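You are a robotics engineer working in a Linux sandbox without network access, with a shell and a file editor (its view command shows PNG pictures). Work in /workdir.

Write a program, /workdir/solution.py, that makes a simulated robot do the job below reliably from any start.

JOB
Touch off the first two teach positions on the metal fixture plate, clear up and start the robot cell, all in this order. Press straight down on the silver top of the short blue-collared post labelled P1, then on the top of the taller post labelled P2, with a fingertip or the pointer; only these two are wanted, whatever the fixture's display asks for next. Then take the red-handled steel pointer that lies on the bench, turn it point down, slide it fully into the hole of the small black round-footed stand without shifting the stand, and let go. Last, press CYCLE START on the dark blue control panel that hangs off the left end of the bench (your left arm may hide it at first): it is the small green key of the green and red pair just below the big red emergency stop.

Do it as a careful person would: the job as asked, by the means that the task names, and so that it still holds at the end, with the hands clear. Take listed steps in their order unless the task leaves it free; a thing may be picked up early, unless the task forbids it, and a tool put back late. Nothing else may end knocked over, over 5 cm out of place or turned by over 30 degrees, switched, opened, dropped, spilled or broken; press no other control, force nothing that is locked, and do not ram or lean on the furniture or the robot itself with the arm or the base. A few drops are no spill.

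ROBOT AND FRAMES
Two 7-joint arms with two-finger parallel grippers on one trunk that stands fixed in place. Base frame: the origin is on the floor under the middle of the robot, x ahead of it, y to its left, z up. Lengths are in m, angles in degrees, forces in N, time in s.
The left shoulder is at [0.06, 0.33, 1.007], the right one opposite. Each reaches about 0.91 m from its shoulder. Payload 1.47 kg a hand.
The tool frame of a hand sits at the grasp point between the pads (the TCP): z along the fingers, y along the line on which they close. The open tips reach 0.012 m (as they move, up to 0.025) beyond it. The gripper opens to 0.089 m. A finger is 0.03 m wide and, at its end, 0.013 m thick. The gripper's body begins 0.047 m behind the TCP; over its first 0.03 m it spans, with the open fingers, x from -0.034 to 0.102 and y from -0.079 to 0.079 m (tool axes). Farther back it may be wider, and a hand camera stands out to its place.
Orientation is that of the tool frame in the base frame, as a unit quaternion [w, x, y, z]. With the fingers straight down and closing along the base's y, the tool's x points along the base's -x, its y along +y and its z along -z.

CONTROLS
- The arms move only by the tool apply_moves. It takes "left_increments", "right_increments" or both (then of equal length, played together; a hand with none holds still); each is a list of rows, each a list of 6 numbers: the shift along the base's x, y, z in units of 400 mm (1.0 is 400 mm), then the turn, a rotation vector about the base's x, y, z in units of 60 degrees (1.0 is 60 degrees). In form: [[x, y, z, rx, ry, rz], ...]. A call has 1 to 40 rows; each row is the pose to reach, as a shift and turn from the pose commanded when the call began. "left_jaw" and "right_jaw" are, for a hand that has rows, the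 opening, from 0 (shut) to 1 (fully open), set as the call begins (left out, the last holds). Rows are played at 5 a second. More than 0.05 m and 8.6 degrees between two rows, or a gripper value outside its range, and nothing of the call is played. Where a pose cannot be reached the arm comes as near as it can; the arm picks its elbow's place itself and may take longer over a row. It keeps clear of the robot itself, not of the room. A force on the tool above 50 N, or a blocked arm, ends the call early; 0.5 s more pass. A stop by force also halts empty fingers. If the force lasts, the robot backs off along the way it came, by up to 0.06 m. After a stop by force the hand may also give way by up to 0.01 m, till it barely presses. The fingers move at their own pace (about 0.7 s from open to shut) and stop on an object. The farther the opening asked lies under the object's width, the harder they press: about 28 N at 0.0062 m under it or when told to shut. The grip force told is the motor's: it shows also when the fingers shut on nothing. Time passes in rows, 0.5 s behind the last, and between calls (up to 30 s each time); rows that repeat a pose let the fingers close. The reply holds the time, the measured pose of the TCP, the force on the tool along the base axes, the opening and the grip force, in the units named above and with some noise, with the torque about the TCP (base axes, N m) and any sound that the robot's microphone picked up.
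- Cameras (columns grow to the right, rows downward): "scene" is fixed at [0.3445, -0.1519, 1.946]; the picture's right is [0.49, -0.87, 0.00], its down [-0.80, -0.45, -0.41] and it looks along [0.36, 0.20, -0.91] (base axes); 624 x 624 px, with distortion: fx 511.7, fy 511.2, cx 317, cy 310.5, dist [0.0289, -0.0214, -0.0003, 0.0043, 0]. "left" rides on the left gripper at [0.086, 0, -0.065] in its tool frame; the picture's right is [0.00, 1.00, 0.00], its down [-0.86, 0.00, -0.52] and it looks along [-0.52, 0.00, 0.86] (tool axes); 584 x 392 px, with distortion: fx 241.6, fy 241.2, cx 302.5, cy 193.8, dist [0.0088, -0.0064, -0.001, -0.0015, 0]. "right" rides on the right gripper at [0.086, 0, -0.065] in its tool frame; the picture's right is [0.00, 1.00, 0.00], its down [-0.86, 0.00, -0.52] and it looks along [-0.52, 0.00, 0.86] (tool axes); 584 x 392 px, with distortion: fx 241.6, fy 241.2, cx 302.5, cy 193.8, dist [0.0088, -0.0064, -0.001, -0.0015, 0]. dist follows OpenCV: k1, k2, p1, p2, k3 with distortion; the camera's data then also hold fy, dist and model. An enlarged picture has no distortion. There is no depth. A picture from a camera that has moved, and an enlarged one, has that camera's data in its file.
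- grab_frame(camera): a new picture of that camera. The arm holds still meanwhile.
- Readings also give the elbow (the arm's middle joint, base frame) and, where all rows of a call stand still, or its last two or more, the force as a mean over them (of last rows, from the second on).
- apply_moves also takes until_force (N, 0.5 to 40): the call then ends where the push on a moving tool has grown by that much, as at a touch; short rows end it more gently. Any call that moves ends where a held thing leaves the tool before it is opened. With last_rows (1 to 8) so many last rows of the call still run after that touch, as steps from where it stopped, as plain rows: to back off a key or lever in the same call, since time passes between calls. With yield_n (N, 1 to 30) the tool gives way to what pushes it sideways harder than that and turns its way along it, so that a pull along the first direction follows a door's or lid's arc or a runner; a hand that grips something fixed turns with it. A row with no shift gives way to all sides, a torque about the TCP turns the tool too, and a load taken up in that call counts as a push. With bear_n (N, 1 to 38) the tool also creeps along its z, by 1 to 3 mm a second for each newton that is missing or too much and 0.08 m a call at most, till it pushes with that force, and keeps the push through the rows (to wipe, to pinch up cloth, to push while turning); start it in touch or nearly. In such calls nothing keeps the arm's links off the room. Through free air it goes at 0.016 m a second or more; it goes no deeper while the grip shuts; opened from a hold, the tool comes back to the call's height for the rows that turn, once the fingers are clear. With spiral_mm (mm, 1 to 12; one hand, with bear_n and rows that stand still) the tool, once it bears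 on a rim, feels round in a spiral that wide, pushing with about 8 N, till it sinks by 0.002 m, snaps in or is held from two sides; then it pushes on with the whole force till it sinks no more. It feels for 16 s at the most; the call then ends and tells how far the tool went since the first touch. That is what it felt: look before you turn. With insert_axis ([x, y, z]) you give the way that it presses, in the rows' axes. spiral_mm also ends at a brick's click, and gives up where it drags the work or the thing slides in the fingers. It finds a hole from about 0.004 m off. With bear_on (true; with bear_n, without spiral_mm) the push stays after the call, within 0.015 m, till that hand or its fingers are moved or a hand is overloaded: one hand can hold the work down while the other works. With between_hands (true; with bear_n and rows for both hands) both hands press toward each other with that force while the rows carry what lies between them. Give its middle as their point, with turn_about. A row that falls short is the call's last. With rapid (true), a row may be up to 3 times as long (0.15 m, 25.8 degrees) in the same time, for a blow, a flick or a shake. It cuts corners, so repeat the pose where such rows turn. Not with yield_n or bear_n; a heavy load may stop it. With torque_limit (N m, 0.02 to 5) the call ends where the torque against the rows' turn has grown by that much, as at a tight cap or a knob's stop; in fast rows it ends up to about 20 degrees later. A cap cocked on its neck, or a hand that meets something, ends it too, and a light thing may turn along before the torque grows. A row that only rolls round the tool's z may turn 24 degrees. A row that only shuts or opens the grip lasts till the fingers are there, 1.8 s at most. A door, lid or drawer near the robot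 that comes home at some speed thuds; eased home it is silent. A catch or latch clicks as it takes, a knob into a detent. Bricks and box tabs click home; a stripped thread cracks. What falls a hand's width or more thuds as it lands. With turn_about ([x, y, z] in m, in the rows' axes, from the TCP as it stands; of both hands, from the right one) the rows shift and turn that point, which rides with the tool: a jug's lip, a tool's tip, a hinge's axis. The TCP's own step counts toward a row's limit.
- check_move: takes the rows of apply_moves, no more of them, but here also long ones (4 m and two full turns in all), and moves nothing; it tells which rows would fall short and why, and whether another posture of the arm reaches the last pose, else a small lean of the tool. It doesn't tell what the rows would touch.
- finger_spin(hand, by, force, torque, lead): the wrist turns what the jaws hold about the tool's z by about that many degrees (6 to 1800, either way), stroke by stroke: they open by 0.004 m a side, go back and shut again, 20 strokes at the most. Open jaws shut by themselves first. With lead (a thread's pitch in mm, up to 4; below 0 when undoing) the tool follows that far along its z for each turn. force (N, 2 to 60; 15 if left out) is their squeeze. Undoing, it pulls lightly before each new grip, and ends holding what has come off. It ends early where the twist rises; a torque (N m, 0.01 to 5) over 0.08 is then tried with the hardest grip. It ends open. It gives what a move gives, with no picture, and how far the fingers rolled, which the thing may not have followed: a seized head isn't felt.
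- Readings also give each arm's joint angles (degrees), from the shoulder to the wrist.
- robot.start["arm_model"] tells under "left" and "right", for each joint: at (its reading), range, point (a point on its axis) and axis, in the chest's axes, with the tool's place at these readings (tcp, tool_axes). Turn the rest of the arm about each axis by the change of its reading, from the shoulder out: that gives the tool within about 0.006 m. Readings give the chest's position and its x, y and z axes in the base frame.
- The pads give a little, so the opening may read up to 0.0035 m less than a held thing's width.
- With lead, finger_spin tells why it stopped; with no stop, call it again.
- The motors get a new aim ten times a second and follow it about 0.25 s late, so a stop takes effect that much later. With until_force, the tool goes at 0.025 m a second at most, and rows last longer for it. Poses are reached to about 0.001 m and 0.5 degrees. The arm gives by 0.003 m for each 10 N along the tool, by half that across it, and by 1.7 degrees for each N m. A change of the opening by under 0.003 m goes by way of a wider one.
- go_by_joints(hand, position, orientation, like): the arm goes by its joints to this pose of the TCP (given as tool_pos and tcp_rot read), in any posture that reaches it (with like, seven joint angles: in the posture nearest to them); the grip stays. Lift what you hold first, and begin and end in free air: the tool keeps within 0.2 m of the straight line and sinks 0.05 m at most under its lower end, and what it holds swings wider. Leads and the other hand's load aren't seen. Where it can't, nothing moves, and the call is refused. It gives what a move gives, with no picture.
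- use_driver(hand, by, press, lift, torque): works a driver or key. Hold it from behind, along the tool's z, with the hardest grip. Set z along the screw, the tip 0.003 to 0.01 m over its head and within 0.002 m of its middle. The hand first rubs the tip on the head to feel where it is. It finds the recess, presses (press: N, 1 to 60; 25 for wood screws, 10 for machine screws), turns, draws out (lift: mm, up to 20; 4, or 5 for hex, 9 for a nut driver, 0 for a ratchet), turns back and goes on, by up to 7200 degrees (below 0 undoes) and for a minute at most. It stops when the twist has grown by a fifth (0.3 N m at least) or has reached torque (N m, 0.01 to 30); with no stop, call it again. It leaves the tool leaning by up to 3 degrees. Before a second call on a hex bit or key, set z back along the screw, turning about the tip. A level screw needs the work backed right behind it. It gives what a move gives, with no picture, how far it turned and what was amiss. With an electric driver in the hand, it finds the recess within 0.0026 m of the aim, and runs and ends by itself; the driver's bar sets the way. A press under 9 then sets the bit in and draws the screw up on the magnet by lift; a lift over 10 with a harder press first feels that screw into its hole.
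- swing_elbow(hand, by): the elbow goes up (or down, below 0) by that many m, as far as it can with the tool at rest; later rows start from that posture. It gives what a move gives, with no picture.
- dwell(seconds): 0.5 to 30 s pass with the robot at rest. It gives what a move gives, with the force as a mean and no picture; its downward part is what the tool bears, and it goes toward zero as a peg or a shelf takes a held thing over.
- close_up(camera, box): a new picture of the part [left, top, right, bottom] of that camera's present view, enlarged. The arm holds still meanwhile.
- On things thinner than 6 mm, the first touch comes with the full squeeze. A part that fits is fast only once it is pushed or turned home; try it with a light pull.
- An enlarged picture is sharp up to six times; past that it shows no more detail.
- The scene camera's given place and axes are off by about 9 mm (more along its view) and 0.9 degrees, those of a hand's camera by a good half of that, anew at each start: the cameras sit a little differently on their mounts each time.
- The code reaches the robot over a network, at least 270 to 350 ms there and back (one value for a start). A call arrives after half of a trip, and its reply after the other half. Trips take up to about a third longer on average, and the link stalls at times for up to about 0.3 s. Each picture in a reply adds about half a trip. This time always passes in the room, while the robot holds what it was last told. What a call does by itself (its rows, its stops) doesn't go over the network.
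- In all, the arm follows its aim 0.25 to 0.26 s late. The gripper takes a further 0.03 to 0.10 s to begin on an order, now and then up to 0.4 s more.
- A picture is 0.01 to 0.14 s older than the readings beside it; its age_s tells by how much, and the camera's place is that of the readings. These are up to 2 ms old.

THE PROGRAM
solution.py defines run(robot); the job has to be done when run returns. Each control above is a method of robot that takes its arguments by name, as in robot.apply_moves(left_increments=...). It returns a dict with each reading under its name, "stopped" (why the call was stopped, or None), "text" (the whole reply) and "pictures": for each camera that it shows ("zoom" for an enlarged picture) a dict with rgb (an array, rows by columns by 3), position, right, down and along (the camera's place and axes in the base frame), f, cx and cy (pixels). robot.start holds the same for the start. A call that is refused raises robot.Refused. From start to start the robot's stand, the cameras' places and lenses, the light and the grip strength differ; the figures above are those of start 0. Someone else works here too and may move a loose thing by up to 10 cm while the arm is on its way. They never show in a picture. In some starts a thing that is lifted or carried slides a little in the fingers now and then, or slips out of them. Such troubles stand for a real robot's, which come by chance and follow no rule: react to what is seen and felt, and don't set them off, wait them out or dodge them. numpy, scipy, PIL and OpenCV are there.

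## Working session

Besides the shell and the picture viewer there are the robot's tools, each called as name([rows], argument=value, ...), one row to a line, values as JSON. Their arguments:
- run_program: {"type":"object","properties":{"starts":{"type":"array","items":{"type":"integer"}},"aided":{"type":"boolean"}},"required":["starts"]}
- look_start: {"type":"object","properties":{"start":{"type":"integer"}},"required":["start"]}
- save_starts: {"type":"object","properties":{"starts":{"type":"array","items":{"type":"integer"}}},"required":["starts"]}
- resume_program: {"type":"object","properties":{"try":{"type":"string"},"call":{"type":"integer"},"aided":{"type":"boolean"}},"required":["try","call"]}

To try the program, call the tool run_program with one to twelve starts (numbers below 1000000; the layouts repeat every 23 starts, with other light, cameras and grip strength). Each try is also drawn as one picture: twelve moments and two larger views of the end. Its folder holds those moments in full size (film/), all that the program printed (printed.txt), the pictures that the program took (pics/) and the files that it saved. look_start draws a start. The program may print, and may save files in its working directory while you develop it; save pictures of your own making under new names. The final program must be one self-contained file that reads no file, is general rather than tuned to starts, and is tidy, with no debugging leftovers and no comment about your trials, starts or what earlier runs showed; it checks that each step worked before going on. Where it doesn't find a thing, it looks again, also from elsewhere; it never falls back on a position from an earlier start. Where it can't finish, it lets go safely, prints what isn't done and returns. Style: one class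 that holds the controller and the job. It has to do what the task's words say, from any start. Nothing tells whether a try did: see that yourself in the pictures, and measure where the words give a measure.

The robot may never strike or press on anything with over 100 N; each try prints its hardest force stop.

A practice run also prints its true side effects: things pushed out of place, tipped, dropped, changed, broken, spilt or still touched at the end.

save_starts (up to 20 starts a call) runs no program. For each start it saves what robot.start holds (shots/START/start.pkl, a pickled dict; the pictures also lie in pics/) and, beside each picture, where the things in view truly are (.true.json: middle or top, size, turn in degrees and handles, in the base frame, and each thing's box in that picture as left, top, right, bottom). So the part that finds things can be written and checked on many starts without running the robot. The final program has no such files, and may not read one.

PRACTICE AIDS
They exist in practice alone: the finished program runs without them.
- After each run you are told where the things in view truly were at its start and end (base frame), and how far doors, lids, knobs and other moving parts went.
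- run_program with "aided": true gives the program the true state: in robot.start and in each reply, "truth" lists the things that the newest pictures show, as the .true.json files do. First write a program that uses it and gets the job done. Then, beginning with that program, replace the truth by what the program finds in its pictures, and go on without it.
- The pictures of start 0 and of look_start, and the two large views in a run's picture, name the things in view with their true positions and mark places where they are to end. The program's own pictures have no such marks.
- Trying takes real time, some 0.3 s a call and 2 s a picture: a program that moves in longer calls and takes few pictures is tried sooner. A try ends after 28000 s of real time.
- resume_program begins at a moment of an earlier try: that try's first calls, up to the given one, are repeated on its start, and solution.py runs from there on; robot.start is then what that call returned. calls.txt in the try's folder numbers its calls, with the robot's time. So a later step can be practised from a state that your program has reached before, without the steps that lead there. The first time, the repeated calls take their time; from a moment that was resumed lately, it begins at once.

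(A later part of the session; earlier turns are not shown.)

```bash
cd /workdir && wc -l dev/main.py && sed -n 1,420p dev/main.py
```

```text
1066 dev/main.py
"""Touch off P1 and P2, put the pointer into its stand, then press CYCLE START.

The right hand works on the bench and the left one at the control panel. Everything is
located with the hand cameras. Lengths are in m, angles in degrees, forces in N.
"""

from itertools import product
from types import SimpleNamespace

import cv2
import numpy as np
from scipy.optimize import least_squares
from scipy.spatial.transform import Rotation

UP = np.array([0.0, 0.0, 1.0])

# The hand in its tool frame. A section: z, least x, greatest x, half width shut, half width open.
FINGERTIP = 0.0244
FINGER_HALF_WIDTH = 0.015
FULL_OPENING = 0.089
GRASP_JAW = 0.4
HAND_SECTIONS = np.array([
    (-0.28, -0.06, 0.06, 0.06, 0.06),
    (-0.12, -0.075, 0.05, 0.055, 0.06),
    (-0.10, -0.04, 0.04, 0.064, 0.079),
    (-0.06, -0.036, 0.036, 0.06, 0.079),
    (-0.037, -0.022, 0.022, 0.03, 0.07),
    (-0.015, -0.016, 0.016, 0.012, 0.057),
    (0.024, -0.015, 0.015, 0.008, 0.053),
])
CAMERA_BRACKET = ((0.04, 0.06, 0.08, 0.104), (-0.022, 0.0, 0.022), (-0.1, -0.075, -0.047))

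# Turned parts: convex pieces, each a list of (distance along the axis, radius).
POINTER_LENGTH, HANDLE_LENGTH, HANDLE_RADIUS = 0.145, 0.07, 0.0089
POINTER = [[(0.0, 0.0078), (0.0015, HANDLE_RADIUS), (HANDLE_LENGTH, HANDLE_RADIUS)],
           [(HANDLE_LENGTH, 0.0075), (0.124, 0.0075), (0.142, 0.003), (POINTER_LENGTH, 0.001)]]
STAND_HEIGHT, STAND_FLOOR = 0.06, 0.004
STAND = [[(0.0, 0.03), (0.0112, 0.03), (0.018, 0.014)],
         [(0.01, 0.014), (0.059, 0.014), (STAND_HEIGHT, 0.013)]]
RING_RADIUS, PAD_STROKE = 0.0098, 0.005
KEY_DIAMETER, KEY_STROKE = 0.018, 0.0016

# The shape of the fixture, from the top of P1: x, y, bottom, top, half x, half y, rounding.
FIXTURE_BEARING_OF_P2 = -4.1
FIXTURE = np.array([
    (0.07, -0.157, -0.075, -0.059, 0.13, 0.219, 0.0),      # plate
    (-0.017, -0.1, -0.06, 0.047, 0.02, 0.031, 0.0),        # key switch
    (-0.058, -0.1, -0.045, 0.03, 0.026, 0.014, 0.0),       # its keys
    (0.062, -0.305, -0.06, 0.025, 0.105, 0.057, 0.0),      # display box
    (0.0, 0.0, -0.06, 0.0, 0.0, 0.0, 0.017),               # posts
    (0.14, -0.01, -0.06, 0.1, 0.0, 0.0, 0.017),
    (0.04, -0.1, -0.06, 0.04, 0.0, 0.0, 0.017),
    (0.155, -0.14, -0.06, 0.15, 0.0, 0.0, 0.017),
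    (-0.01, -0.2, -0.06, -0.01, 0.0, 0.0, 0.017),
    (0.11, -0.22, -0.06, 0.07, 0.0, 0.0, 0.017),
])

# Pen strokes of the digits on the posts, in a unit box.
DIGITS = {
    1: [[(.1, .24), (.52, .06), (.52, .93)], [(.05, .93), (.95, .93)]],
    2: [[(.14, .28), (.25, .11), (.5, .07), (.78, .13), (.85, .3), (.7, .48), (.25, .72),
         (.12, .92), (.95, .92)]],
    3: [[(.15, .24), (.3, .1), (.55, .07), (.8, .17), (.8, .35), (.45, .48), (.85, .6),
         (.85, .8), (.55, .93), (.27, .9), (.12, .75)]],
    4: [[(.72, .97), (.72, .05), (.62, .05), (.07, .7), (.97, .7)]],
    5: [[(.87, .08), (.22, .08), (.17, .5), (.5, .39), (.8, .48), (.86, .7), (.72, .89),
         (.42, .93), (.13, .78)]],
    6: [[(.84, .2), (.55, .07), (.25, .17), (.13, .5), (.22, .83), (.52, .93), (.8, .83),
         (.85, .6), (.72, .44), (.45, .42), (.15, .58)]],
}

# Where the hands look from: the place of the TCP and the arguments of hand_turn.
FIXTURE_LOOKS = [((0.43, -0.2, 1.24), (0, 45)), ((0.43, -0.36, 1.24), (0, 45)),
                 ((0.45, -0.05, 1.24), (0, 45)), ((0.52, -0.25, 1.26), (0, 45)),
                 ((0.4, -0.5, 1.26), (0, 45))]
BENCH_LOOKS = [((0.42, -0.2, 1.18), (0, 32)), ((0.42, -0.12, 1.15), (60, 25)),
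               ((0.42, -0.4, 1.2), (0, 28)), ((0.55, -0.1, 1.2), (0, 35)),
               ((0.55, -0.35, 1.22), (0, 35)), ((0.4, 0.0, 1.2), (20, 20)),
               ((0.38, -0.25, 1.15), (0, 0)), ((0.6, -0.2, 1.24), (90, 20))]
PANEL_LOOKS = [((0.55, 0.42, 1.15), (-15, 90, -15)), ((0.55, 0.28, 1.15), (-5, 90, -5)),
               ((0.52, 0.4, 1.25), (10, 90, 10)), ((0.52, 0.5, 1.2), (-30, 85, -30))]
EASY_REACH = np.array([0.47, -0.2])


def unit(vector):
    vector = np.asarray(vector, float)
    return vector / np.linalg.norm(vector, axis=-1, keepdims=True)


def heading(angle):
    return np.array([np.cos(np.radians(angle)), np.sin(np.radians(angle)), 0.0])


def bearing(vector):
    return np.degrees(np.arctan2(vector[1], vector[0]))


def rotation(vector):
    return Rotation.from_rotvec(vector, degrees=True).as_matrix()


def frame(z, x):
    """Axes as columns: z as given, x as near to the given one as it can be."""
    z = unit(z)
    x = unit(x - z * np.dot(x, z))
    return np.column_stack([x, np.cross(z, x), z])


def hand_turn(twist, lean=0.0, toward=0.0):
    """Fingers down with the camera at the bearing twist, then leaned toward a bearing."""
    return rotation(lean * heading(toward - 90)) @ frame(-UP, heading(twist))


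def project(view, points):
    seen = (np.asarray(points) - view.place) @ view.axes
    return seen[..., :2] / np.maximum(seen[..., 2:], 1e-3) * view.f + view.centre


def rays(view, pixels):
    flat = (np.asarray(pixels, float) - view.centre) / view.f
    return unit(np.concatenate([flat, np.ones_like(flat[..., :1])], -1) @ view.axes.T)


def sample(image, pixels):
    """The image's values at a two-dimensional array of pixels."""
    pixels = np.float32(pixels)
    return cv2.remap(image, pixels[..., 0], pixels[..., 1], cv2.INTER_LINEAR,
                     borderMode=cv2.BORDER_REPLICATE)


def in_picture(view, pixels, margin=2):
    size = np.array(view.rgb.shape[1::-1])
    return ((pixels > margin) & (pixels < size - 1 - margin)).all(-1)


def blobs(mask, least, most):
    """The pixels (column, row) of each patch of the mask whose area lies in the range."""
    _, labels, stats, _ = cv2.connectedComponentsWithStats(np.uint8(mask))
    return [np.argwhere(labels == index)[:, ::-1] for index in range(1, len(stats))
            if least <= stats[index, 4] <= most]


class Job:
    """The controller of both arms, what they see, and the job itself."""

    def __init__(self, robot):
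        self.robot = robot
        self.state = dict(robot.start)
        self.mount = {'left': np.zeros(6), 'right': np.zeros(6)}
        self.lens = {}
        for hand in self.mount:
            lens = self.make_view(hand, robot.start['pictures'][hand])
            place, turn = self.pose(hand)
            lens.place, lens.axes = turn.T @ (lens.place - place), turn.T @ lens.axes
            self.lens[hand] = lens
        self.digits = {digit: self.draw_digit(strokes) for digit, strokes in DIGITS.items()}
        self.overviews = []     # pictures of the bench from above
        self.tops = None        # the tops of P1 and P2
        self.fixture = None     # the fixture's axes
        self.bench = None       # the height of the bench
        self.stand = None       # the middle of the stand's foot
        self.held = None        # the pointer's butt and axis in the right tool frame
        self.misses = []        # grasps that failed, and where the pointer's butt lay

    # ---------------------------------------------------------------- the job

    def run(self):
        steps = [('touch off P1', self.touch_off_first),
                 ('touch off P2', lambda: self.touch_off(1)),
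                 ('put the pointer into its stand', self.stow_pointer),
                 ('press CYCLE START', self.start_cycle)]
        for index, (_, step) in enumerate(steps):
            try:
                step()
            except (RuntimeError, self.robot.Refused) as trouble:
                self.let_go()
                print(f'Stopped: {trouble}.')
                print('Not done: ' + '; '.join(name for name, _ in steps[index:]) + '.')
                return
        print('Done: P1 and P2 touched off, pointer in its stand, CYCLE START pressed.')

    def let_go(self):
        """Put down what is held and lift the right hand clear of the bench."""
        try:
            if self.held is not None:
                self.lay_down()
            place, _ = self.pose('right')
            if self.bench is not None and place[2] < self.bench + 0.25:
                self.move('right', place + 0.12 * UP, step=0.01, until_force=10)
        except (RuntimeError, self.robot.Refused) as trouble:
            print(f'Could not clear the hand: {trouble}.')

    # ---------------------------------------------------------------- the posts

    def touch_off_first(self):
        self.set_jaw('right', 0)
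        self.set_jaw('left', 0)
        if next(self.looks('left', PANEL_LOOKS), None) is None:
            raise RuntimeError('the left arm cannot get out of the way')
        self.find_posts()
        self.touch_off(0)

    def find_posts(self):
        """Read the label on every blue-collared post until P1 and P2 are found and measured."""
        found = {}
        for view in self.looks('right', FIXTURE_LOOKS):
            self.overviews.append(view)
            collars = [blob.mean(0) for blob in blobs(self.blue_spots(view), 10, 1500)]
            for pixel in sorted(collars, key=lambda at: np.linalg.norm(at - view.centre))[:14]:
                zoom = self.close_up('right', [pixel], 33)
                found.update({self.read_label(zoom, top): top for top in self.rings(zoom)})
                if 1 in found and 2 in found:
                    if found[2][2] > found[1][2] and self.measure_posts(found[1], found[2]):
                        return
                    found = {}
                    break
        raise RuntimeError('the posts P1 and P2 were not found')

    def measure_posts(self, *tops):
        """Sight both tops from several sides, which also calibrates the right camera."""
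        self.place_fixture(np.array(tops))
        middle = np.r_[np.mean(tops, 0)[:2], tops[1][2]]
        sights = []
        for offset, turn in [((-0.11, -0.01, 0.15), (-70, 25)), ((-0.13, 0.03, 0.15), (60, 40, 20)),
                             ((-0.06, 0.045, 0.15), (130, 10, -30)), ((-0.11, 0, 0.15), (90, 25))]:
            if not self.travel('right', middle + offset, hand_turn(*turn)):
                continue
            for index, top in enumerate(tops):
                zoom = self.close_up_of('right', [top], 33)
                sights += [(zoom, index, ring) for ring in self.rings(zoom)
                           if np.linalg.norm(ring - top) < 0.03]
        tops = self.calibrate('right', sights, tops, 0.003)
        if tops is not None:
            self.place_fixture(tops)
        return tops is not None

    def place_fixture(self, tops):
        self.tops = tops
        self.fixture = frame(UP, heading(bearing(tops[1] - tops[0]) - FIXTURE_BEARING_OF_P2))
        self.bench = tops[0][2] + FIXTURE[0, 2]

    def touch_off(self, index):
        """Press straight down on a post, with the hand as upright as the arm's reach allows."""
        top = self.tops[index]
        for _ in range(3):
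            for lean in (0, 10, 16, 22, 28, 35):
                turn = hand_turn(90, lean)
                touch = top - FINGERTIP * turn[:, 2]
                if self.travel('right', touch + 0.04 * UP, turn, then=touch - 0.01 * UP):
                    break
            else:
                raise RuntimeError(f'P{index + 1} is out of reach')
            clicked = self.press('right', touch, -UP, PAD_STROKE)
            self.travel('right', np.r_[top[:2] - (0.1, 0), top[2] + 0.14], hand_turn(90, 25))
            if self.collar_lit(top) or clicked:
                return
        raise RuntimeError(f'P{index + 1} does not answer')

    def collar_lit(self, top):
        """Whether the light band in a post's collar outshines its silver top."""
        zoom = self.close_up_of('right', [top - 0.02 * UP], 40)
        arc = np.array([heading(bearing(zoom.place - top) + angle) for angle in range(-45, 46, 5)])
        band = top + 0.0165 * arc - np.linspace(0.021, 0.029, 9)[:, None, None] * UP
        band, silver = [np.median(sample(zoom.rgb[..., 1], project(zoom, points)), axis=1).max()
                        for points in (band, top + 0.006 * arc[None])]
        return band > silver

    def press(self, hand, touch, way, stroke):
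        """Push a key to the end of its stroke in one go and back off. Tells whether it clicked."""
        turn = self.pose(hand)[1]
        self.move(hand, touch - 0.015 * way, turn, step=0.01)
        reply = self.move(hand, touch + (stroke + 0.01) * way, turn, step=0.0015, hold=0,
                          after=[0.002 * way] * 4, until_force=7, last_rows=4)
        self.move(hand, touch - 0.04 * way, turn, step=0.015)
        return 'click' in reply['text']

    # ---------------------------------------------------------------- the pointer

    def stow_pointer(self):
        self.find_stand()
        for _ in range(16):
            self.set_jaw('right', GRASP_JAW)
            suitable = self.pick_up(self.find_pointer())
            if self.held is None:
                continue
            if suitable:
                self.insert()
            at_stand = np.linalg.norm((self.pose('right')[0] - self.stand)[:2]) < 0.14
            if self.held is not None:
                self.lay_down()
            elif at_stand and self.pointer_in_stand():
                return
        raise RuntimeError('the pointer could not be brought into its stand')

    def find_stand(self):
        for view in self.looks('right', BENCH_LOOKS):
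            self.overviews.append(view)
            wood = np.float32(self.wood(view))
            for blob in blobs(self.darkness(view) > 0.5, 150, 8000):
                middle, size = blob.mean(0), np.sqrt(len(blob))
                around = middle + size * np.array([[heading(a)[:2] for a in range(0, 360, 10)]])
                if sample(wood, around).mean() < 0.5:
                    continue
                guess = self.on_level(view, middle, self.bench + 0.02)
                breadth = size * np.linalg.norm(guess - view.place) / view.f
                if 0.045 < breadth < 0.095 and self.measure_stand(guess - 0.02 * UP):
                    return
        raise RuntimeError('the stand was not found')

    def measure_stand(self, guess, least=0.7):
        """Fit the stand's outline in a close-up, starting from a guess of where it is."""
        ends = [guess + 0.045 * heading(a) + z * UP for a, z in product((0, 90, 180, 270), (0, 0.05))]
        zoom = self.close_up_of('right', ends, 5)
        body = self.fit([zoom], STAND, (guess, np.eye(3)), (0.02, 0.02, 0, 0, 0),
                        (40, 20, 20, 10), self.darkness)
        body = self.fit([zoom], STAND, body, (0.02, 0.02, 0.01, 0, 0),
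                        (10, 10, 6, 6, 3, 2), self.darkness)
        good = (self.support(zoom, STAND, body, self.darkness) > least
                and abs(body[0][2] - self.bench) < 0.015)
        if good:
            self.stand = body[0]
        return good

    def find_pointer(self):
        for view in self.looks('right', BENCH_LOOKS, here_first=True):
            pointer = self.spot_pointer(view)
            if pointer is not None:
                return pointer
        raise RuntimeError('the pointer was not found')

    def spot_pointer(self, view):
        """The butt and the axis of the pointer where it lies in this view, or None."""
        level = self.bench + HANDLE_RADIUS
        for blob in blobs(self.redness(view) > 0.5, 60, 30000):
            if rays(view, blob)[:, 2].max() > -0.3:
                continue
            points = self.on_level(view, blob, level)
            middle = points.mean(0)
            _, sizes, ways = np.linalg.svd(points - middle, full_matrices=False)
            length, width = sizes[:2] * np.sqrt(12 / len(points))
            if not (0.045 < length < 0.11 and width < 0.035):
                continue
            axis = max((ways[0], -ways[0]), key=lambda way: self.steel_beyond(view, middle, way))
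            guess = (middle - axis * HANDLE_LENGTH / 2, frame(axis, UP))
            zoom = self.close_up_of('right', [middle - 0.06 * axis, middle + 0.13 * axis], 15)
            reach = int(np.clip(0.008 * zoom.f / np.linalg.norm(middle - zoom.place), 6, 30))
            flat, free = [self.fit([zoom], POINTER, guess, spread, (reach, reach, 8, 6, 3, 2),
                                   self.redness)
                          for spread in ((0, 0.02, 0.02, 20, 0), (0.02, 0.02, 0.02, 20, 10))]
            scores = [self.support(zoom, POINTER[:1], body, self.redness) for body in (flat, free)]
            heights = free[0][2] + np.array([0, POINTER_LENGTH]) * free[1][2, 2] - self.bench
            propped = bool(scores[1] > scores[0] + 0.15 and 0 < heights.min() and heights.max() < 0.06)
            butt, axes = free if propped else flat
            axis = axes[:, 2]
            if scores[propped] > 0.6 and self.steel_beyond(
                    zoom, butt + axis * HANDLE_LENGTH / 2, axis) > 20:
                return butt, axis
        return None

    @staticmethod
    def steel_beyond(view, middle, axis):
        """How far a shaft that goes on from the handle's middle stands out from the ground."""
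        along = np.linspace(0.05, 0.09, 12)[:, None, None] * axis
        across = np.r_[-0.014, np.linspace(-0.006, 0.006, 13), 0.014][:, None]
        colours = sample(view.rgb, project(view, middle + along + across * np.cross(UP, axis)))
        left, right = [np.linalg.norm(colours[:, 1:-1] - colours[:, [side]], axis=2)
                       for side in (0, -1)]
        return np.median(np.minimum(left, right).max(1))

    @staticmethod
    def grasp_pose(pointer, grasp):
        """The hand's pose for a grasp: lean toward the point, camera side, place on the pointer."""
        butt, axis = pointer
        lean, side, along = grasp
        normal = frame(axis, UP)[:, 0]
        sine, cosine = np.sin(np.radians(lean)), np.cos(np.radians(lean))
        turn = frame(sine * axis - cosine * normal, side * axis)
        lowest = FINGERTIP * cosine + FINGER_HALF_WIDTH * abs(sine)
        return butt + along * axis + (lowest - HANDLE_RADIUS) * normal, turn

    def approach(self, pointer):
        """Go above the best grasp that has room. Those that suit the insertion come first."""
        direct = list(product((40, 30, 50), (1,), (0.038, 0.05, 0.028)))
        others = list(product((0, 15, -15, 30, -30, 45, -45), (1, -1),
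                              (0.055, 0.04, 0.085, 0.025, 0.1, 0.115)))
        floor = pointer[0][2] + 0.5 * POINTER_LENGTH * pointer[1][2] - 0.004
        failed = [grasp for grasp, butt in self.misses if np.linalg.norm(butt - pointer[0]) < 0.01]
        room = {}
        for grasp in direct + others:
            place, turn = self.grasp_pose(pointer, grasp)
            if grasp not in failed and abs(self.swing_twist('right', turn)[2] - 20) < 150:
                poses = [(place + rise * UP, turn) for rise in (0, 0.015, 0.03, 0.05, 0.08)]
                room[grasp] = self.clearance('right', poses, floor)
        order = sorted(room, key=lambda g: (g not in direct or room[g] < 0.007,
                                            -round(min(room[g], 0.01), 3)))
        for grasp in [grasp for grasp in order if room[grasp] > 0.002][:30]:
            place, turn = self.grasp_pose(pointer, grasp)
            if self.travel('right', place + 0.05 * UP, turn, then=place):
                return grasp, grasp in direct
        raise RuntimeError('the hand has no room to take the pointer')

    def pick_up(self, pointer):
        """Take the pointer and lift it. Tells whether the grasp suits the insertion."""
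        for _ in range(4):
            grasp, direct = self.approach(pointer)
            planned, pointer = pointer, self.spot_pointer(self.picture('right'))
            if pointer is None:
                self.misses.append((grasp, planned[0]))
                return False
            if np.linalg.norm(pointer[0] - planned[0]) < 0.004 and pointer[1] @ planned[1] > 0.998:
                break
        else:
            return False
        place, turn = self.grasp_pose(pointer, grasp)
        self.move('right', place + 0.035 * UP, turn, step=0.01)
        for rise, step in ((0.008, 0.004), (-0.005, 0.0015)):
            if self.move('right', place + rise * UP, turn, step=step, until_force=3)['stopped']:
                break
        level = self.pose('right')[0][2]
        if level < place[2] + 0.005:
```

```bash
cd /workdir && sed -n 420,800p dev/main.py
```

```text
        if level < place[2] + 0.005:
            place[2] = max(level, place[2] - 0.003)
            self.move('right', place + 0.002 * UP, turn, step=0.004)
            self.set_jaw('right', 0)
            if 0.012 < self.state['right_gripper_width'] < 0.021:
                self.hold(*pointer)
        if self.held is None:
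            self.misses.append((grasp, pointer[0]))
            self.set_jaw('right', GRASP_JAW)
        self.move('right', place + 0.05 * UP, turn, step=0.012)
        return direct

    def hold(self, butt, axis):
        place, turn = self.pose('right')
        self.held = turn.T @ (butt - place), turn.T @ axis

    def held_pointer(self):
        place, turn = self.pose('right')
        return place + turn @ self.held[0], turn @ self.held[1]

    def tip_pose(self, tip, azimuth):
        """The hand's pose that holds the pointer point down at tip, the fingers at a bearing."""
        butt, axis = self.held
        turn = frame(-UP, heading(azimuth)) @ frame(axis, np.array([0.0, 0.0, 1.0])).T
        return tip - turn @ (butt + POINTER_LENGTH * axis), turn

    def free_spot(self):
        """A place in easy reach with bare bench all around it."""
        cells = np.stack(np.meshgrid(np.arange(0.2, 0.8, 0.01), np.arange(-0.55, 0.15, 0.01),
                                     [self.bench]), -1)[:, :, 0]
        bare = np.zeros(cells.shape[:2], np.uint8)
        for view in self.overviews:
            pixels = project(view, cells)
            bare |= in_picture(view, pixels) & (sample(np.float32(self.wood(view)), pixels) > 0.5)
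        bare = cv2.morphologyEx(bare, cv2.MORPH_CLOSE, np.ones((5, 5), np.uint8))
        room = 0.01 * cv2.distanceTransform(np.pad(bare, 1), cv2.DIST_L2, 5)[1:-1, 1:-1]
        room = np.minimum(room, np.linalg.norm(cells - self.stand, axis=2) - 0.04)
        merit = np.minimum(room, 0.13) - 0.2 * np.linalg.norm(cells[..., :2] - EASY_REACH, axis=2)
        return cells[np.unravel_index(merit.argmax(), merit.shape)]

    def lay_down(self):
        """Lay the pointer on a free spot, so that it can be taken anew."""
        spot = self.free_spot()
        butt, axis = self.held
        for azimuth in (80, 60, 100, 40, 20):
            turn = frame(heading(azimuth), -UP) @ frame(axis, np.array([0.0, 0.0, 1.0])).T
            place = spot + HANDLE_RADIUS * UP - turn @ (butt + 0.5 * POINTER_LENGTH * axis)
            if self.travel('right', place + 0.04 * UP, turn, then=place) or self.held is None:
                break
        if self.held is not None:
            place = self.pose('right')[0]
            for _ in range(6):
                place = place - 0.05 * UP
                if self.move('right', place, step=0.002, until_force=3)['stopped']:
                    break
            self.move('right', self.pose('right')[0] + 0.001 * UP)
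        self.set_jaw('right', GRASP_JAW)
        self.move('right', self.pose('right')[0] + 0.08 * UP, step=0.015)

    def measure_held(self):
        """Fit the pointer in the hand, its point seen against the black stand."""
        butt, axis = self.held_pointer()
        body = (butt, frame(axis, self.pose('right')[1][:, 1]))
        spread = (0.003, 0.015, 0.015, 15, 2)
        view = self.picture('right')
        body = self.fit([view], POINTER, body, spread, (40, 20, 10, 6, 6), self.redness)
        marks = body[0] + np.linspace(0, POINTER_LENGTH, 4)[:, None] * body[1][:, 2]
        zooms = [self.close_up_of('right', marks[k:k + 2], 22) for k in range(3)]
        grip = body[0] + 0.04 * body[1][:, 2]
        fits = []
        for tilt in (0, -3, 3, -7, 7):
            axes = body[1] @ rotation((tilt, 0, 0))
            fits.append(self.fit(zooms, POINTER, (grip - 0.04 * axes[:, 2], axes), spread,
                                 (15, 5, 5, 5, 3, 2, 2), self.redness))
        butt, axes = max(fits, key=lambda fit: self.edge_support(zooms, POINTER, fit))
        if self.edge_support(zooms, POINTER, (butt, axes)) < 0.5:
            return False
        self.hold(butt, axes[:, 2])
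        return True

    def seen_handle(self, butt, axis):
        """A quick look at the handle. Gives the fit and how well it is borne out."""
        view = self.picture('right')
        body = self.fit([view], POINTER, (butt, frame(axis, self.pose('right')[1][:, 1])),
                        (0.01, 0, 0.015, 0, 5), (30, 15, 8, 6, 6), self.redness)
        return body, self.support(view, POINTER[:1], body, self.redness)

    def insert(self):
        """Turn the held pointer point down, slide it into the stand and let go.

        Returns with the pointer still held where it has to be taken anew.
        """
        self.travel('right', *self.tip_pose(self.free_spot() + 0.04 * UP, -30))
        for _ in range(6):
            if self.held is None:
                return
            mouth = self.stand + STAND_HEIGHT * UP
            for azimuth in (-30, -45, -15):
                before = mouth - 0.06 * heading(azimuth)
                if self.travel('right', *self.tip_pose(before + 0.005 * UP, azimuth)):
                    break
                if self.held is None:
                    return
            else:
                return
            if not self.measure_stand(self.stand, least=0.5):
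                self.find_stand()
                continue
            if not self.measure_held() or not self.fits_stand(azimuth):
                return
            if self.hover(azimuth) and self.slide_in(azimuth):
                return

    def fits_stand(self, azimuth):
        """Whether the hand stays clear of everything with the pointer at the stand's floor."""
        held, pose = self.held, self.tip_pose(self.stand + STAND_FLOOR * UP, azimuth)
        self.held = None
        room = self.clearance('right', [pose])
        self.held = held
        return room > 0.004

    def hover(self, azimuth):
        """Bring the point over the hole. Tells whether pointer and stand are as measured."""
        mouth = self.stand + STAND_HEIGHT * UP
        for back in (0.06, 0.0):
            self.move('right', *self.tip_pose(mouth - back * heading(azimuth) + 0.015 * UP, azimuth),
                      step=0.015, swing=4)
            if self.held is None:
                return False
        tip = self.held[0] + POINTER_LENGTH * self.held[1]
        return (self.measure_stand(self.stand)
                and np.linalg.norm(self.stand + STAND_HEIGHT * UP - mouth) < 0.01
                and self.measure_held()
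                and np.linalg.norm(self.held[0] + POINTER_LENGTH * self.held[1] - tip) < 0.002)

    def slide_in(self, azimuth):
        """Lower the pointer to the stand's floor and let go. Tells whether it has left the hand."""
        for height, options in ((STAND_HEIGHT + 0.01, dict(step=0.003)),
                                (STAND_HEIGHT + 0.002, dict(step=0.003)),
                                (0.012, dict(step=0.002, until_force=3)),
                                (STAND_FLOOR - 0.008, dict(step=0.0015, until_force=4))):
            pose = self.tip_pose(self.stand + height * UP, azimuth)
            if self.move('right', *pose, **options)['stopped'] or self.held is None:
                break
        if self.held is not None:
            (butt, _), _ = self.seen_handle(*self.held_pointer())
            if butt[2] - POINTER_LENGTH > self.stand[2] + STAND_FLOOR + 0.01:
                self.move('right', *self.tip_pose(self.stand + (STAND_HEIGHT + 0.03) * UP, azimuth),
                          step=0.004)
                return self.held is None
        self.set_jaw('right', 0.6)
        place = self.pose('right')[0]
        self.move('right', place - 0.06 * heading(azimuth) + 0.02 * UP, step=0.015)
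        self.move('right', place - 0.1 * heading(azimuth) + 0.04 * UP)
        return True

    def pointer_in_stand(self):
        """Whether the handle is seen upright over the stand, as low as it can go."""
        self.set_jaw('right', GRASP_JAW)
        butt = self.stand + (STAND_FLOOR + POINTER_LENGTH) * UP
        for azimuth in (-30, -55, -5):
            if self.travel('right', butt - 0.1 * heading(azimuth) + 0.01 * UP,
                           hand_turn(azimuth + 180, 50, azimuth)):
                (seen, axes), support = self.seen_handle(butt, -UP)
                if (support > 0.5 and axes[2, 2] < -0.97 and abs(seen[2] - butt[2]) < 0.008
                        and np.linalg.norm(seen - butt) < 0.03):
                    return True
        return False

    # ---------------------------------------------------------------- the control panel

    def start_cycle(self):
        """Press the key with an edge of the shut fingers, turned a little from the red key."""
        next(self.looks('right', BENCH_LOOKS), None)
        for _ in range(3):
            key, way = self.find_start_key()
            turn = frame(heading(bearing(way) + 10), UP)
            touch = key - turn @ (0, 0.006, FINGERTIP)
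            if not self.travel('left', touch - 0.04 * way, turn, then=touch + 0.008 * way):
                continue
            clicked = self.press('left', touch, way, KEY_STROKE)
            self.move('left', touch - 0.2 * way)
            if clicked:
                return
        raise RuntimeError('CYCLE START could not be pressed')

    def find_start_key(self):
        """The face of the green key below the emergency stop, and the way to press it."""
        for view in self.looks('left', PANEL_LOOKS):
            red, green, blue = self.channels(view)
            yellow = cv2.dilate(np.uint8((np.minimum(red, green) > 1.5 * blue + 15)
                                         & (green > 0.75 * red)), np.ones((7, 7), np.uint8))
            for blob in blobs(self.redness(view) > 0.5, 80, 8000):
                if yellow[blob[:, 1], blob[:, 0]].mean() < 0.04:
                    continue
                middle, size = blob.mean(0), np.sqrt(len(blob))
                zoom = self.close_up('left', [middle + (0, 1.3 * size)], 2.2 * size)
                for pair in self.key_pairs(zoom):
                    distance = np.linalg.norm(pair.mean(0) - view.place)
                    stop = view.place + rays(view, middle) * distance - pair.mean(0)
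                    if 0.04 < stop[2] < 0.12 and np.linalg.norm(stop[:2]) < 0.06:
                        return self.measure_keys(pair)
        raise RuntimeError('CYCLE START was not found')

    def measure_keys(self, pair):
        """Sight both keys from several sides, which also calibrates the left camera."""
        sights = []
        way = unit(np.r_[(pair[0] - self.pose('left')[0])[:2], 0])
        for back, aside, yaw, roll in ((0.17, 0.06, -12, 40), (0.17, -0.05, 14, -40),
                                       (0.13, 0.0, 0, 20), (0.1, 0.0, 0, 0)):
            place = pair[0] - back * way + aside * np.cross(UP, way) - 0.025 * UP
            turn = frame(heading(bearing(way) + yaw), UP) @ rotation((0, 0, roll))
            if not self.travel('left', place, turn):
                continue
            zoom = self.close_up_of('left', pair, 30)
            for seen in self.key_pairs(zoom):
                if np.linalg.norm(seen - pair, axis=1).max() < 0.04:
                    sights += [(zoom, index, point) for index, point in enumerate(seen)]
                    pair = seen
                    break
        pair = self.calibrate('left', sights, pair, 0.03)
        if pair is None:
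            raise RuntimeError('CYCLE START could not be measured')
        square = unit(np.cross(UP, pair[1] - pair[0]))
        square *= np.sign(square @ way)
        return pair[0] - 0.001 * square, square

    def key_pairs(self, view):
        """The places of every green key with a red one beside it, ranged by their size."""
        light = self.channels(view)[:2].max(0)
        mask = np.uint8(light > 0.4 * np.percentile(light, 99.5))
        greens, reds = [], []
        for contour in cv2.findContours(mask, cv2.RETR_LIST, cv2.CHAIN_APPROX_NONE)[0]:
            area = cv2.contourArea(contour)
            if area < 300:
                continue
            middle, sizes, _ = cv2.fitEllipse(contour)
            if abs(area / (np.pi * sizes[0] * sizes[1] / 4) - 1) > 0.05 or sizes[0] < 0.5 * sizes[1]:
                continue
            inside = cv2.drawContours(np.zeros_like(mask), [contour], 0, 1, -1)
            if mask[inside > 0].mean() < 0.5:
                continue
            red, green, blue = np.median(view.rgb[(inside & mask) > 0], axis=0)
            edge = rays(view, contour[:, 0])
            ray = rays(view, middle)
            half_angle = np.percentile(np.arccos(np.clip(edge @ ray, -1, 1)), 85)
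            point = view.place + ray * KEY_DIAMETER / 2 / half_angle
            if green > max(red + 12, blue + 4):
                greens.append(point)
            elif red > 1.25 * max(green, blue):
                reds.append(point)
        pairs = [np.array(pair) for pair in product(greens, reds)]
        return [pair for pair in pairs if np.linalg.norm(pair[0] - pair[1]) < 0.05]

    # ---------------------------------------------------------------- moving

    def call(self, control, **arguments):
        reply = getattr(self.robot, control)(**arguments)
        self.state.update(reply)
        if self.state['right_gripper_width'] < 0.008 or 'left the tool' in reply['text']:
            self.held = None
        return reply

    def pose(self, hand):
        w, x, y, z = self.state[hand + '_tcp_rot']
        return np.array(self.state[hand + '_tool_pos']), Rotation.from_quat([x, y, z, w]).as_matrix()

    def increment(self, hand, place, turn):
        here, facing = self.pose(hand)
        spin = Rotation.from_matrix(turn @ facing.T).as_rotvec(degrees=True)
        return np.r_[(place - here) / 0.4, spin / 60]

    def move(self, hand, place, turn=None, step=0.04, swing=8, hold=2, after=(), **options):
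        """Go straight to a pose, by at most step and swing in a row.

        hold rows rest at the pose; after lists shifts from it for the rows that follow.
        """
        whole = self.increment(hand, place, self.pose(hand)[1] if turn is None else turn)
        needed = max(0.4 * np.linalg.norm(whole[:3]) / step, 60 * np.linalg.norm(whole[3:]) / swing)
        count = int(np.clip(np.ceil(needed), 1, 40 - hold - len(after)))
        rows = [whole * min(1, (row + 1) / count) for row in range(count + hold)]
        rows += [whole + np.r_[shift / 0.4, 0, 0, 0] for shift in after]
        return self.call('apply_moves', **{hand + '_increments': np.array(rows).tolist()}, **options)

    def set_jaw(self, hand, opening):
        if hand == 'right':
            self.held = None
        if abs(self.state[hand + '_gripper_width'] - opening * FULL_OPENING) > 0.003:
            self.call('apply_moves', **{hand + '_increments': [[0.0] * 6] * 5, hand + '_jaw': opening})

    @staticmethod
    def swing_twist(hand, turn):
        """Lean (as a level vector) and twist of a turn, the twist within the wrist's range."""
        lean, toward = np.degrees(np.arccos(np.clip(-turn[2, 2], -1, 1))), bearing(turn[:, 2])
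        twist = bearing(rotation(lean * heading(toward - 90)).T @ turn[:, 0])
        middle = 20 if hand == 'right' else -20
        return np.r_[lean * heading(toward)[:2], (twist - middle + 180) % 360 - 180 + middle]

    def sweep(self, hand, start, goal, count):
        """Poses from start to goal along which the wrist does not roll through its stop."""
        first, last = self.swing_twist(hand, start[1]), self.swing_twist(hand, goal[1])
        poses = []
        for part in np.linspace(0, 1, count + 1):
            angles = first + part * (last - first)
            poses.append((start[0] + part * (goal[0] - start[0]),
                          hand_turn(angles[2], np.linalg.norm(angles[:2]), bearing(angles))))
        return poses

    def travel(self, hand, place, turn, then=None):
        """Go to a pose, over whatever is in the way. Tells whether the hand got there.

        Nothing moves unless the whole way is in reach, and the place then after it.
        """
        start, goal = self.pose(hand), (np.array(place, float), turn)
        angle = np.linalg.norm(self.swing_twist(hand, turn) - self.swing_twist(hand, start[1]))
        for rise in (None, 0.0, 0.03, 0.06, 0.1, 0.15, 0.2):
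            ends = [start, goal]
            if rise is not None:
                ends = [(np.r_[p[:2], max(start[0][2], goal[0][2]) + rise], t) for p, t in ends]
            if self.clearance(hand, self.sweep(hand, *ends, 24)) < 0.012:
                continue
            route = self.sweep(hand, *ends, int(angle // 70) + 1)
            route = route[1:] if rise is None else route + [goal]
            if self.in_reach(hand, route + ([] if then is None else [(then, turn)])):
                return self.follow(hand, route)
            if rise:
                break
        return False

    def in_reach(self, hand, poses):
        rows = [np.zeros(6)]
        for pose in poses:
            row = self.increment(hand, *pose)
            other = np.r_[row[:3], row[3:] * (1 - 6 / max(np.linalg.norm(row[3:]), 1e-6))]
            rows.append(min(row, other, key=lambda option: np.linalg.norm(option - rows[-1])))
        reply = self.robot.check_move(**{hand + '_increments': [row.tolist() for row in rows[1:]]})
        return 'fall short' not in reply['text']

    def follow(self, hand, route):
        pace = dict(step=0.025, swing=5) if hand == 'right' and self.held is not None else {}
        for pose in route + [route[-1]] * 2:
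            error = self.increment(hand, *pose)
            if np.linalg.norm(error[:3]) < 0.004 / 0.4 and np.linalg.norm(error[3:]) < 1.5 / 60:
                continue
            if self.move(hand, *pose, **pace)['stopped']:
                return False
        return np.linalg.norm(self.pose(hand)[0] - route[-1][0]) < 0.006

    def hand_points(self, hand):
        """Points on the surface of a hand and of what it holds, in its tool frame."""
        opening = self.state[hand + '_gripper_width'] / FULL_OPENING
        points = list(product(*CAMERA_BRACKET))
        for z in np.r_[np.linspace(-0.28, -0.12, 7), np.linspace(-0.1, 0.024, 12)]:
            low, high, shut, wide = [np.interp(z, HAND_SECTIONS[:, 0], column)
                                     for column in HAND_SECTIONS.T[1:]]
            half = shut + opening * (wide - shut)
            points += product((low, high), np.linspace(-half, half, 7), (z,))
            points += product(np.linspace(low, high, 5)[1:-1], (-half, half), (z,))
        if hand == 'right' and self.held is not None:
            points += [self.held[0] + along * self.held[1]
                       for along in np.linspace(0, POINTER_LENGTH, 12)]
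        return np.array(points)

    def clearance(self, hand, poses, floor=None):
        """The least gap between a hand at these poses and the bench, fixture and stand.

        The fingertips may come near whatever lies wholly below the height floor.
        """
        if self.tops is None:
            return np.inf
        local = self.hand_points(hand)
        points = np.array([place + local @ turn.T for place, turn in poses])
        points = (points - self.tops[0]) @ self.fixture
        level = self.bench - self.tops[0][2]
        solids = [*FIXTURE, (0, 0, level - 1, level, 2, 2, 0)]
        if self.stand is not None:
            x, y, _ = (self.stand - self.tops[0]) @ self.fixture
            solids += [(x, y, level, level + piece[-1][0], 0, 0, piece[0][1]) for piece in STAND]
        least = np.inf
        for x, y, bottom, top, half_x, half_y, rounding in solids:
            beneath = floor is not None and top + self.tops[0][2] < floor
```

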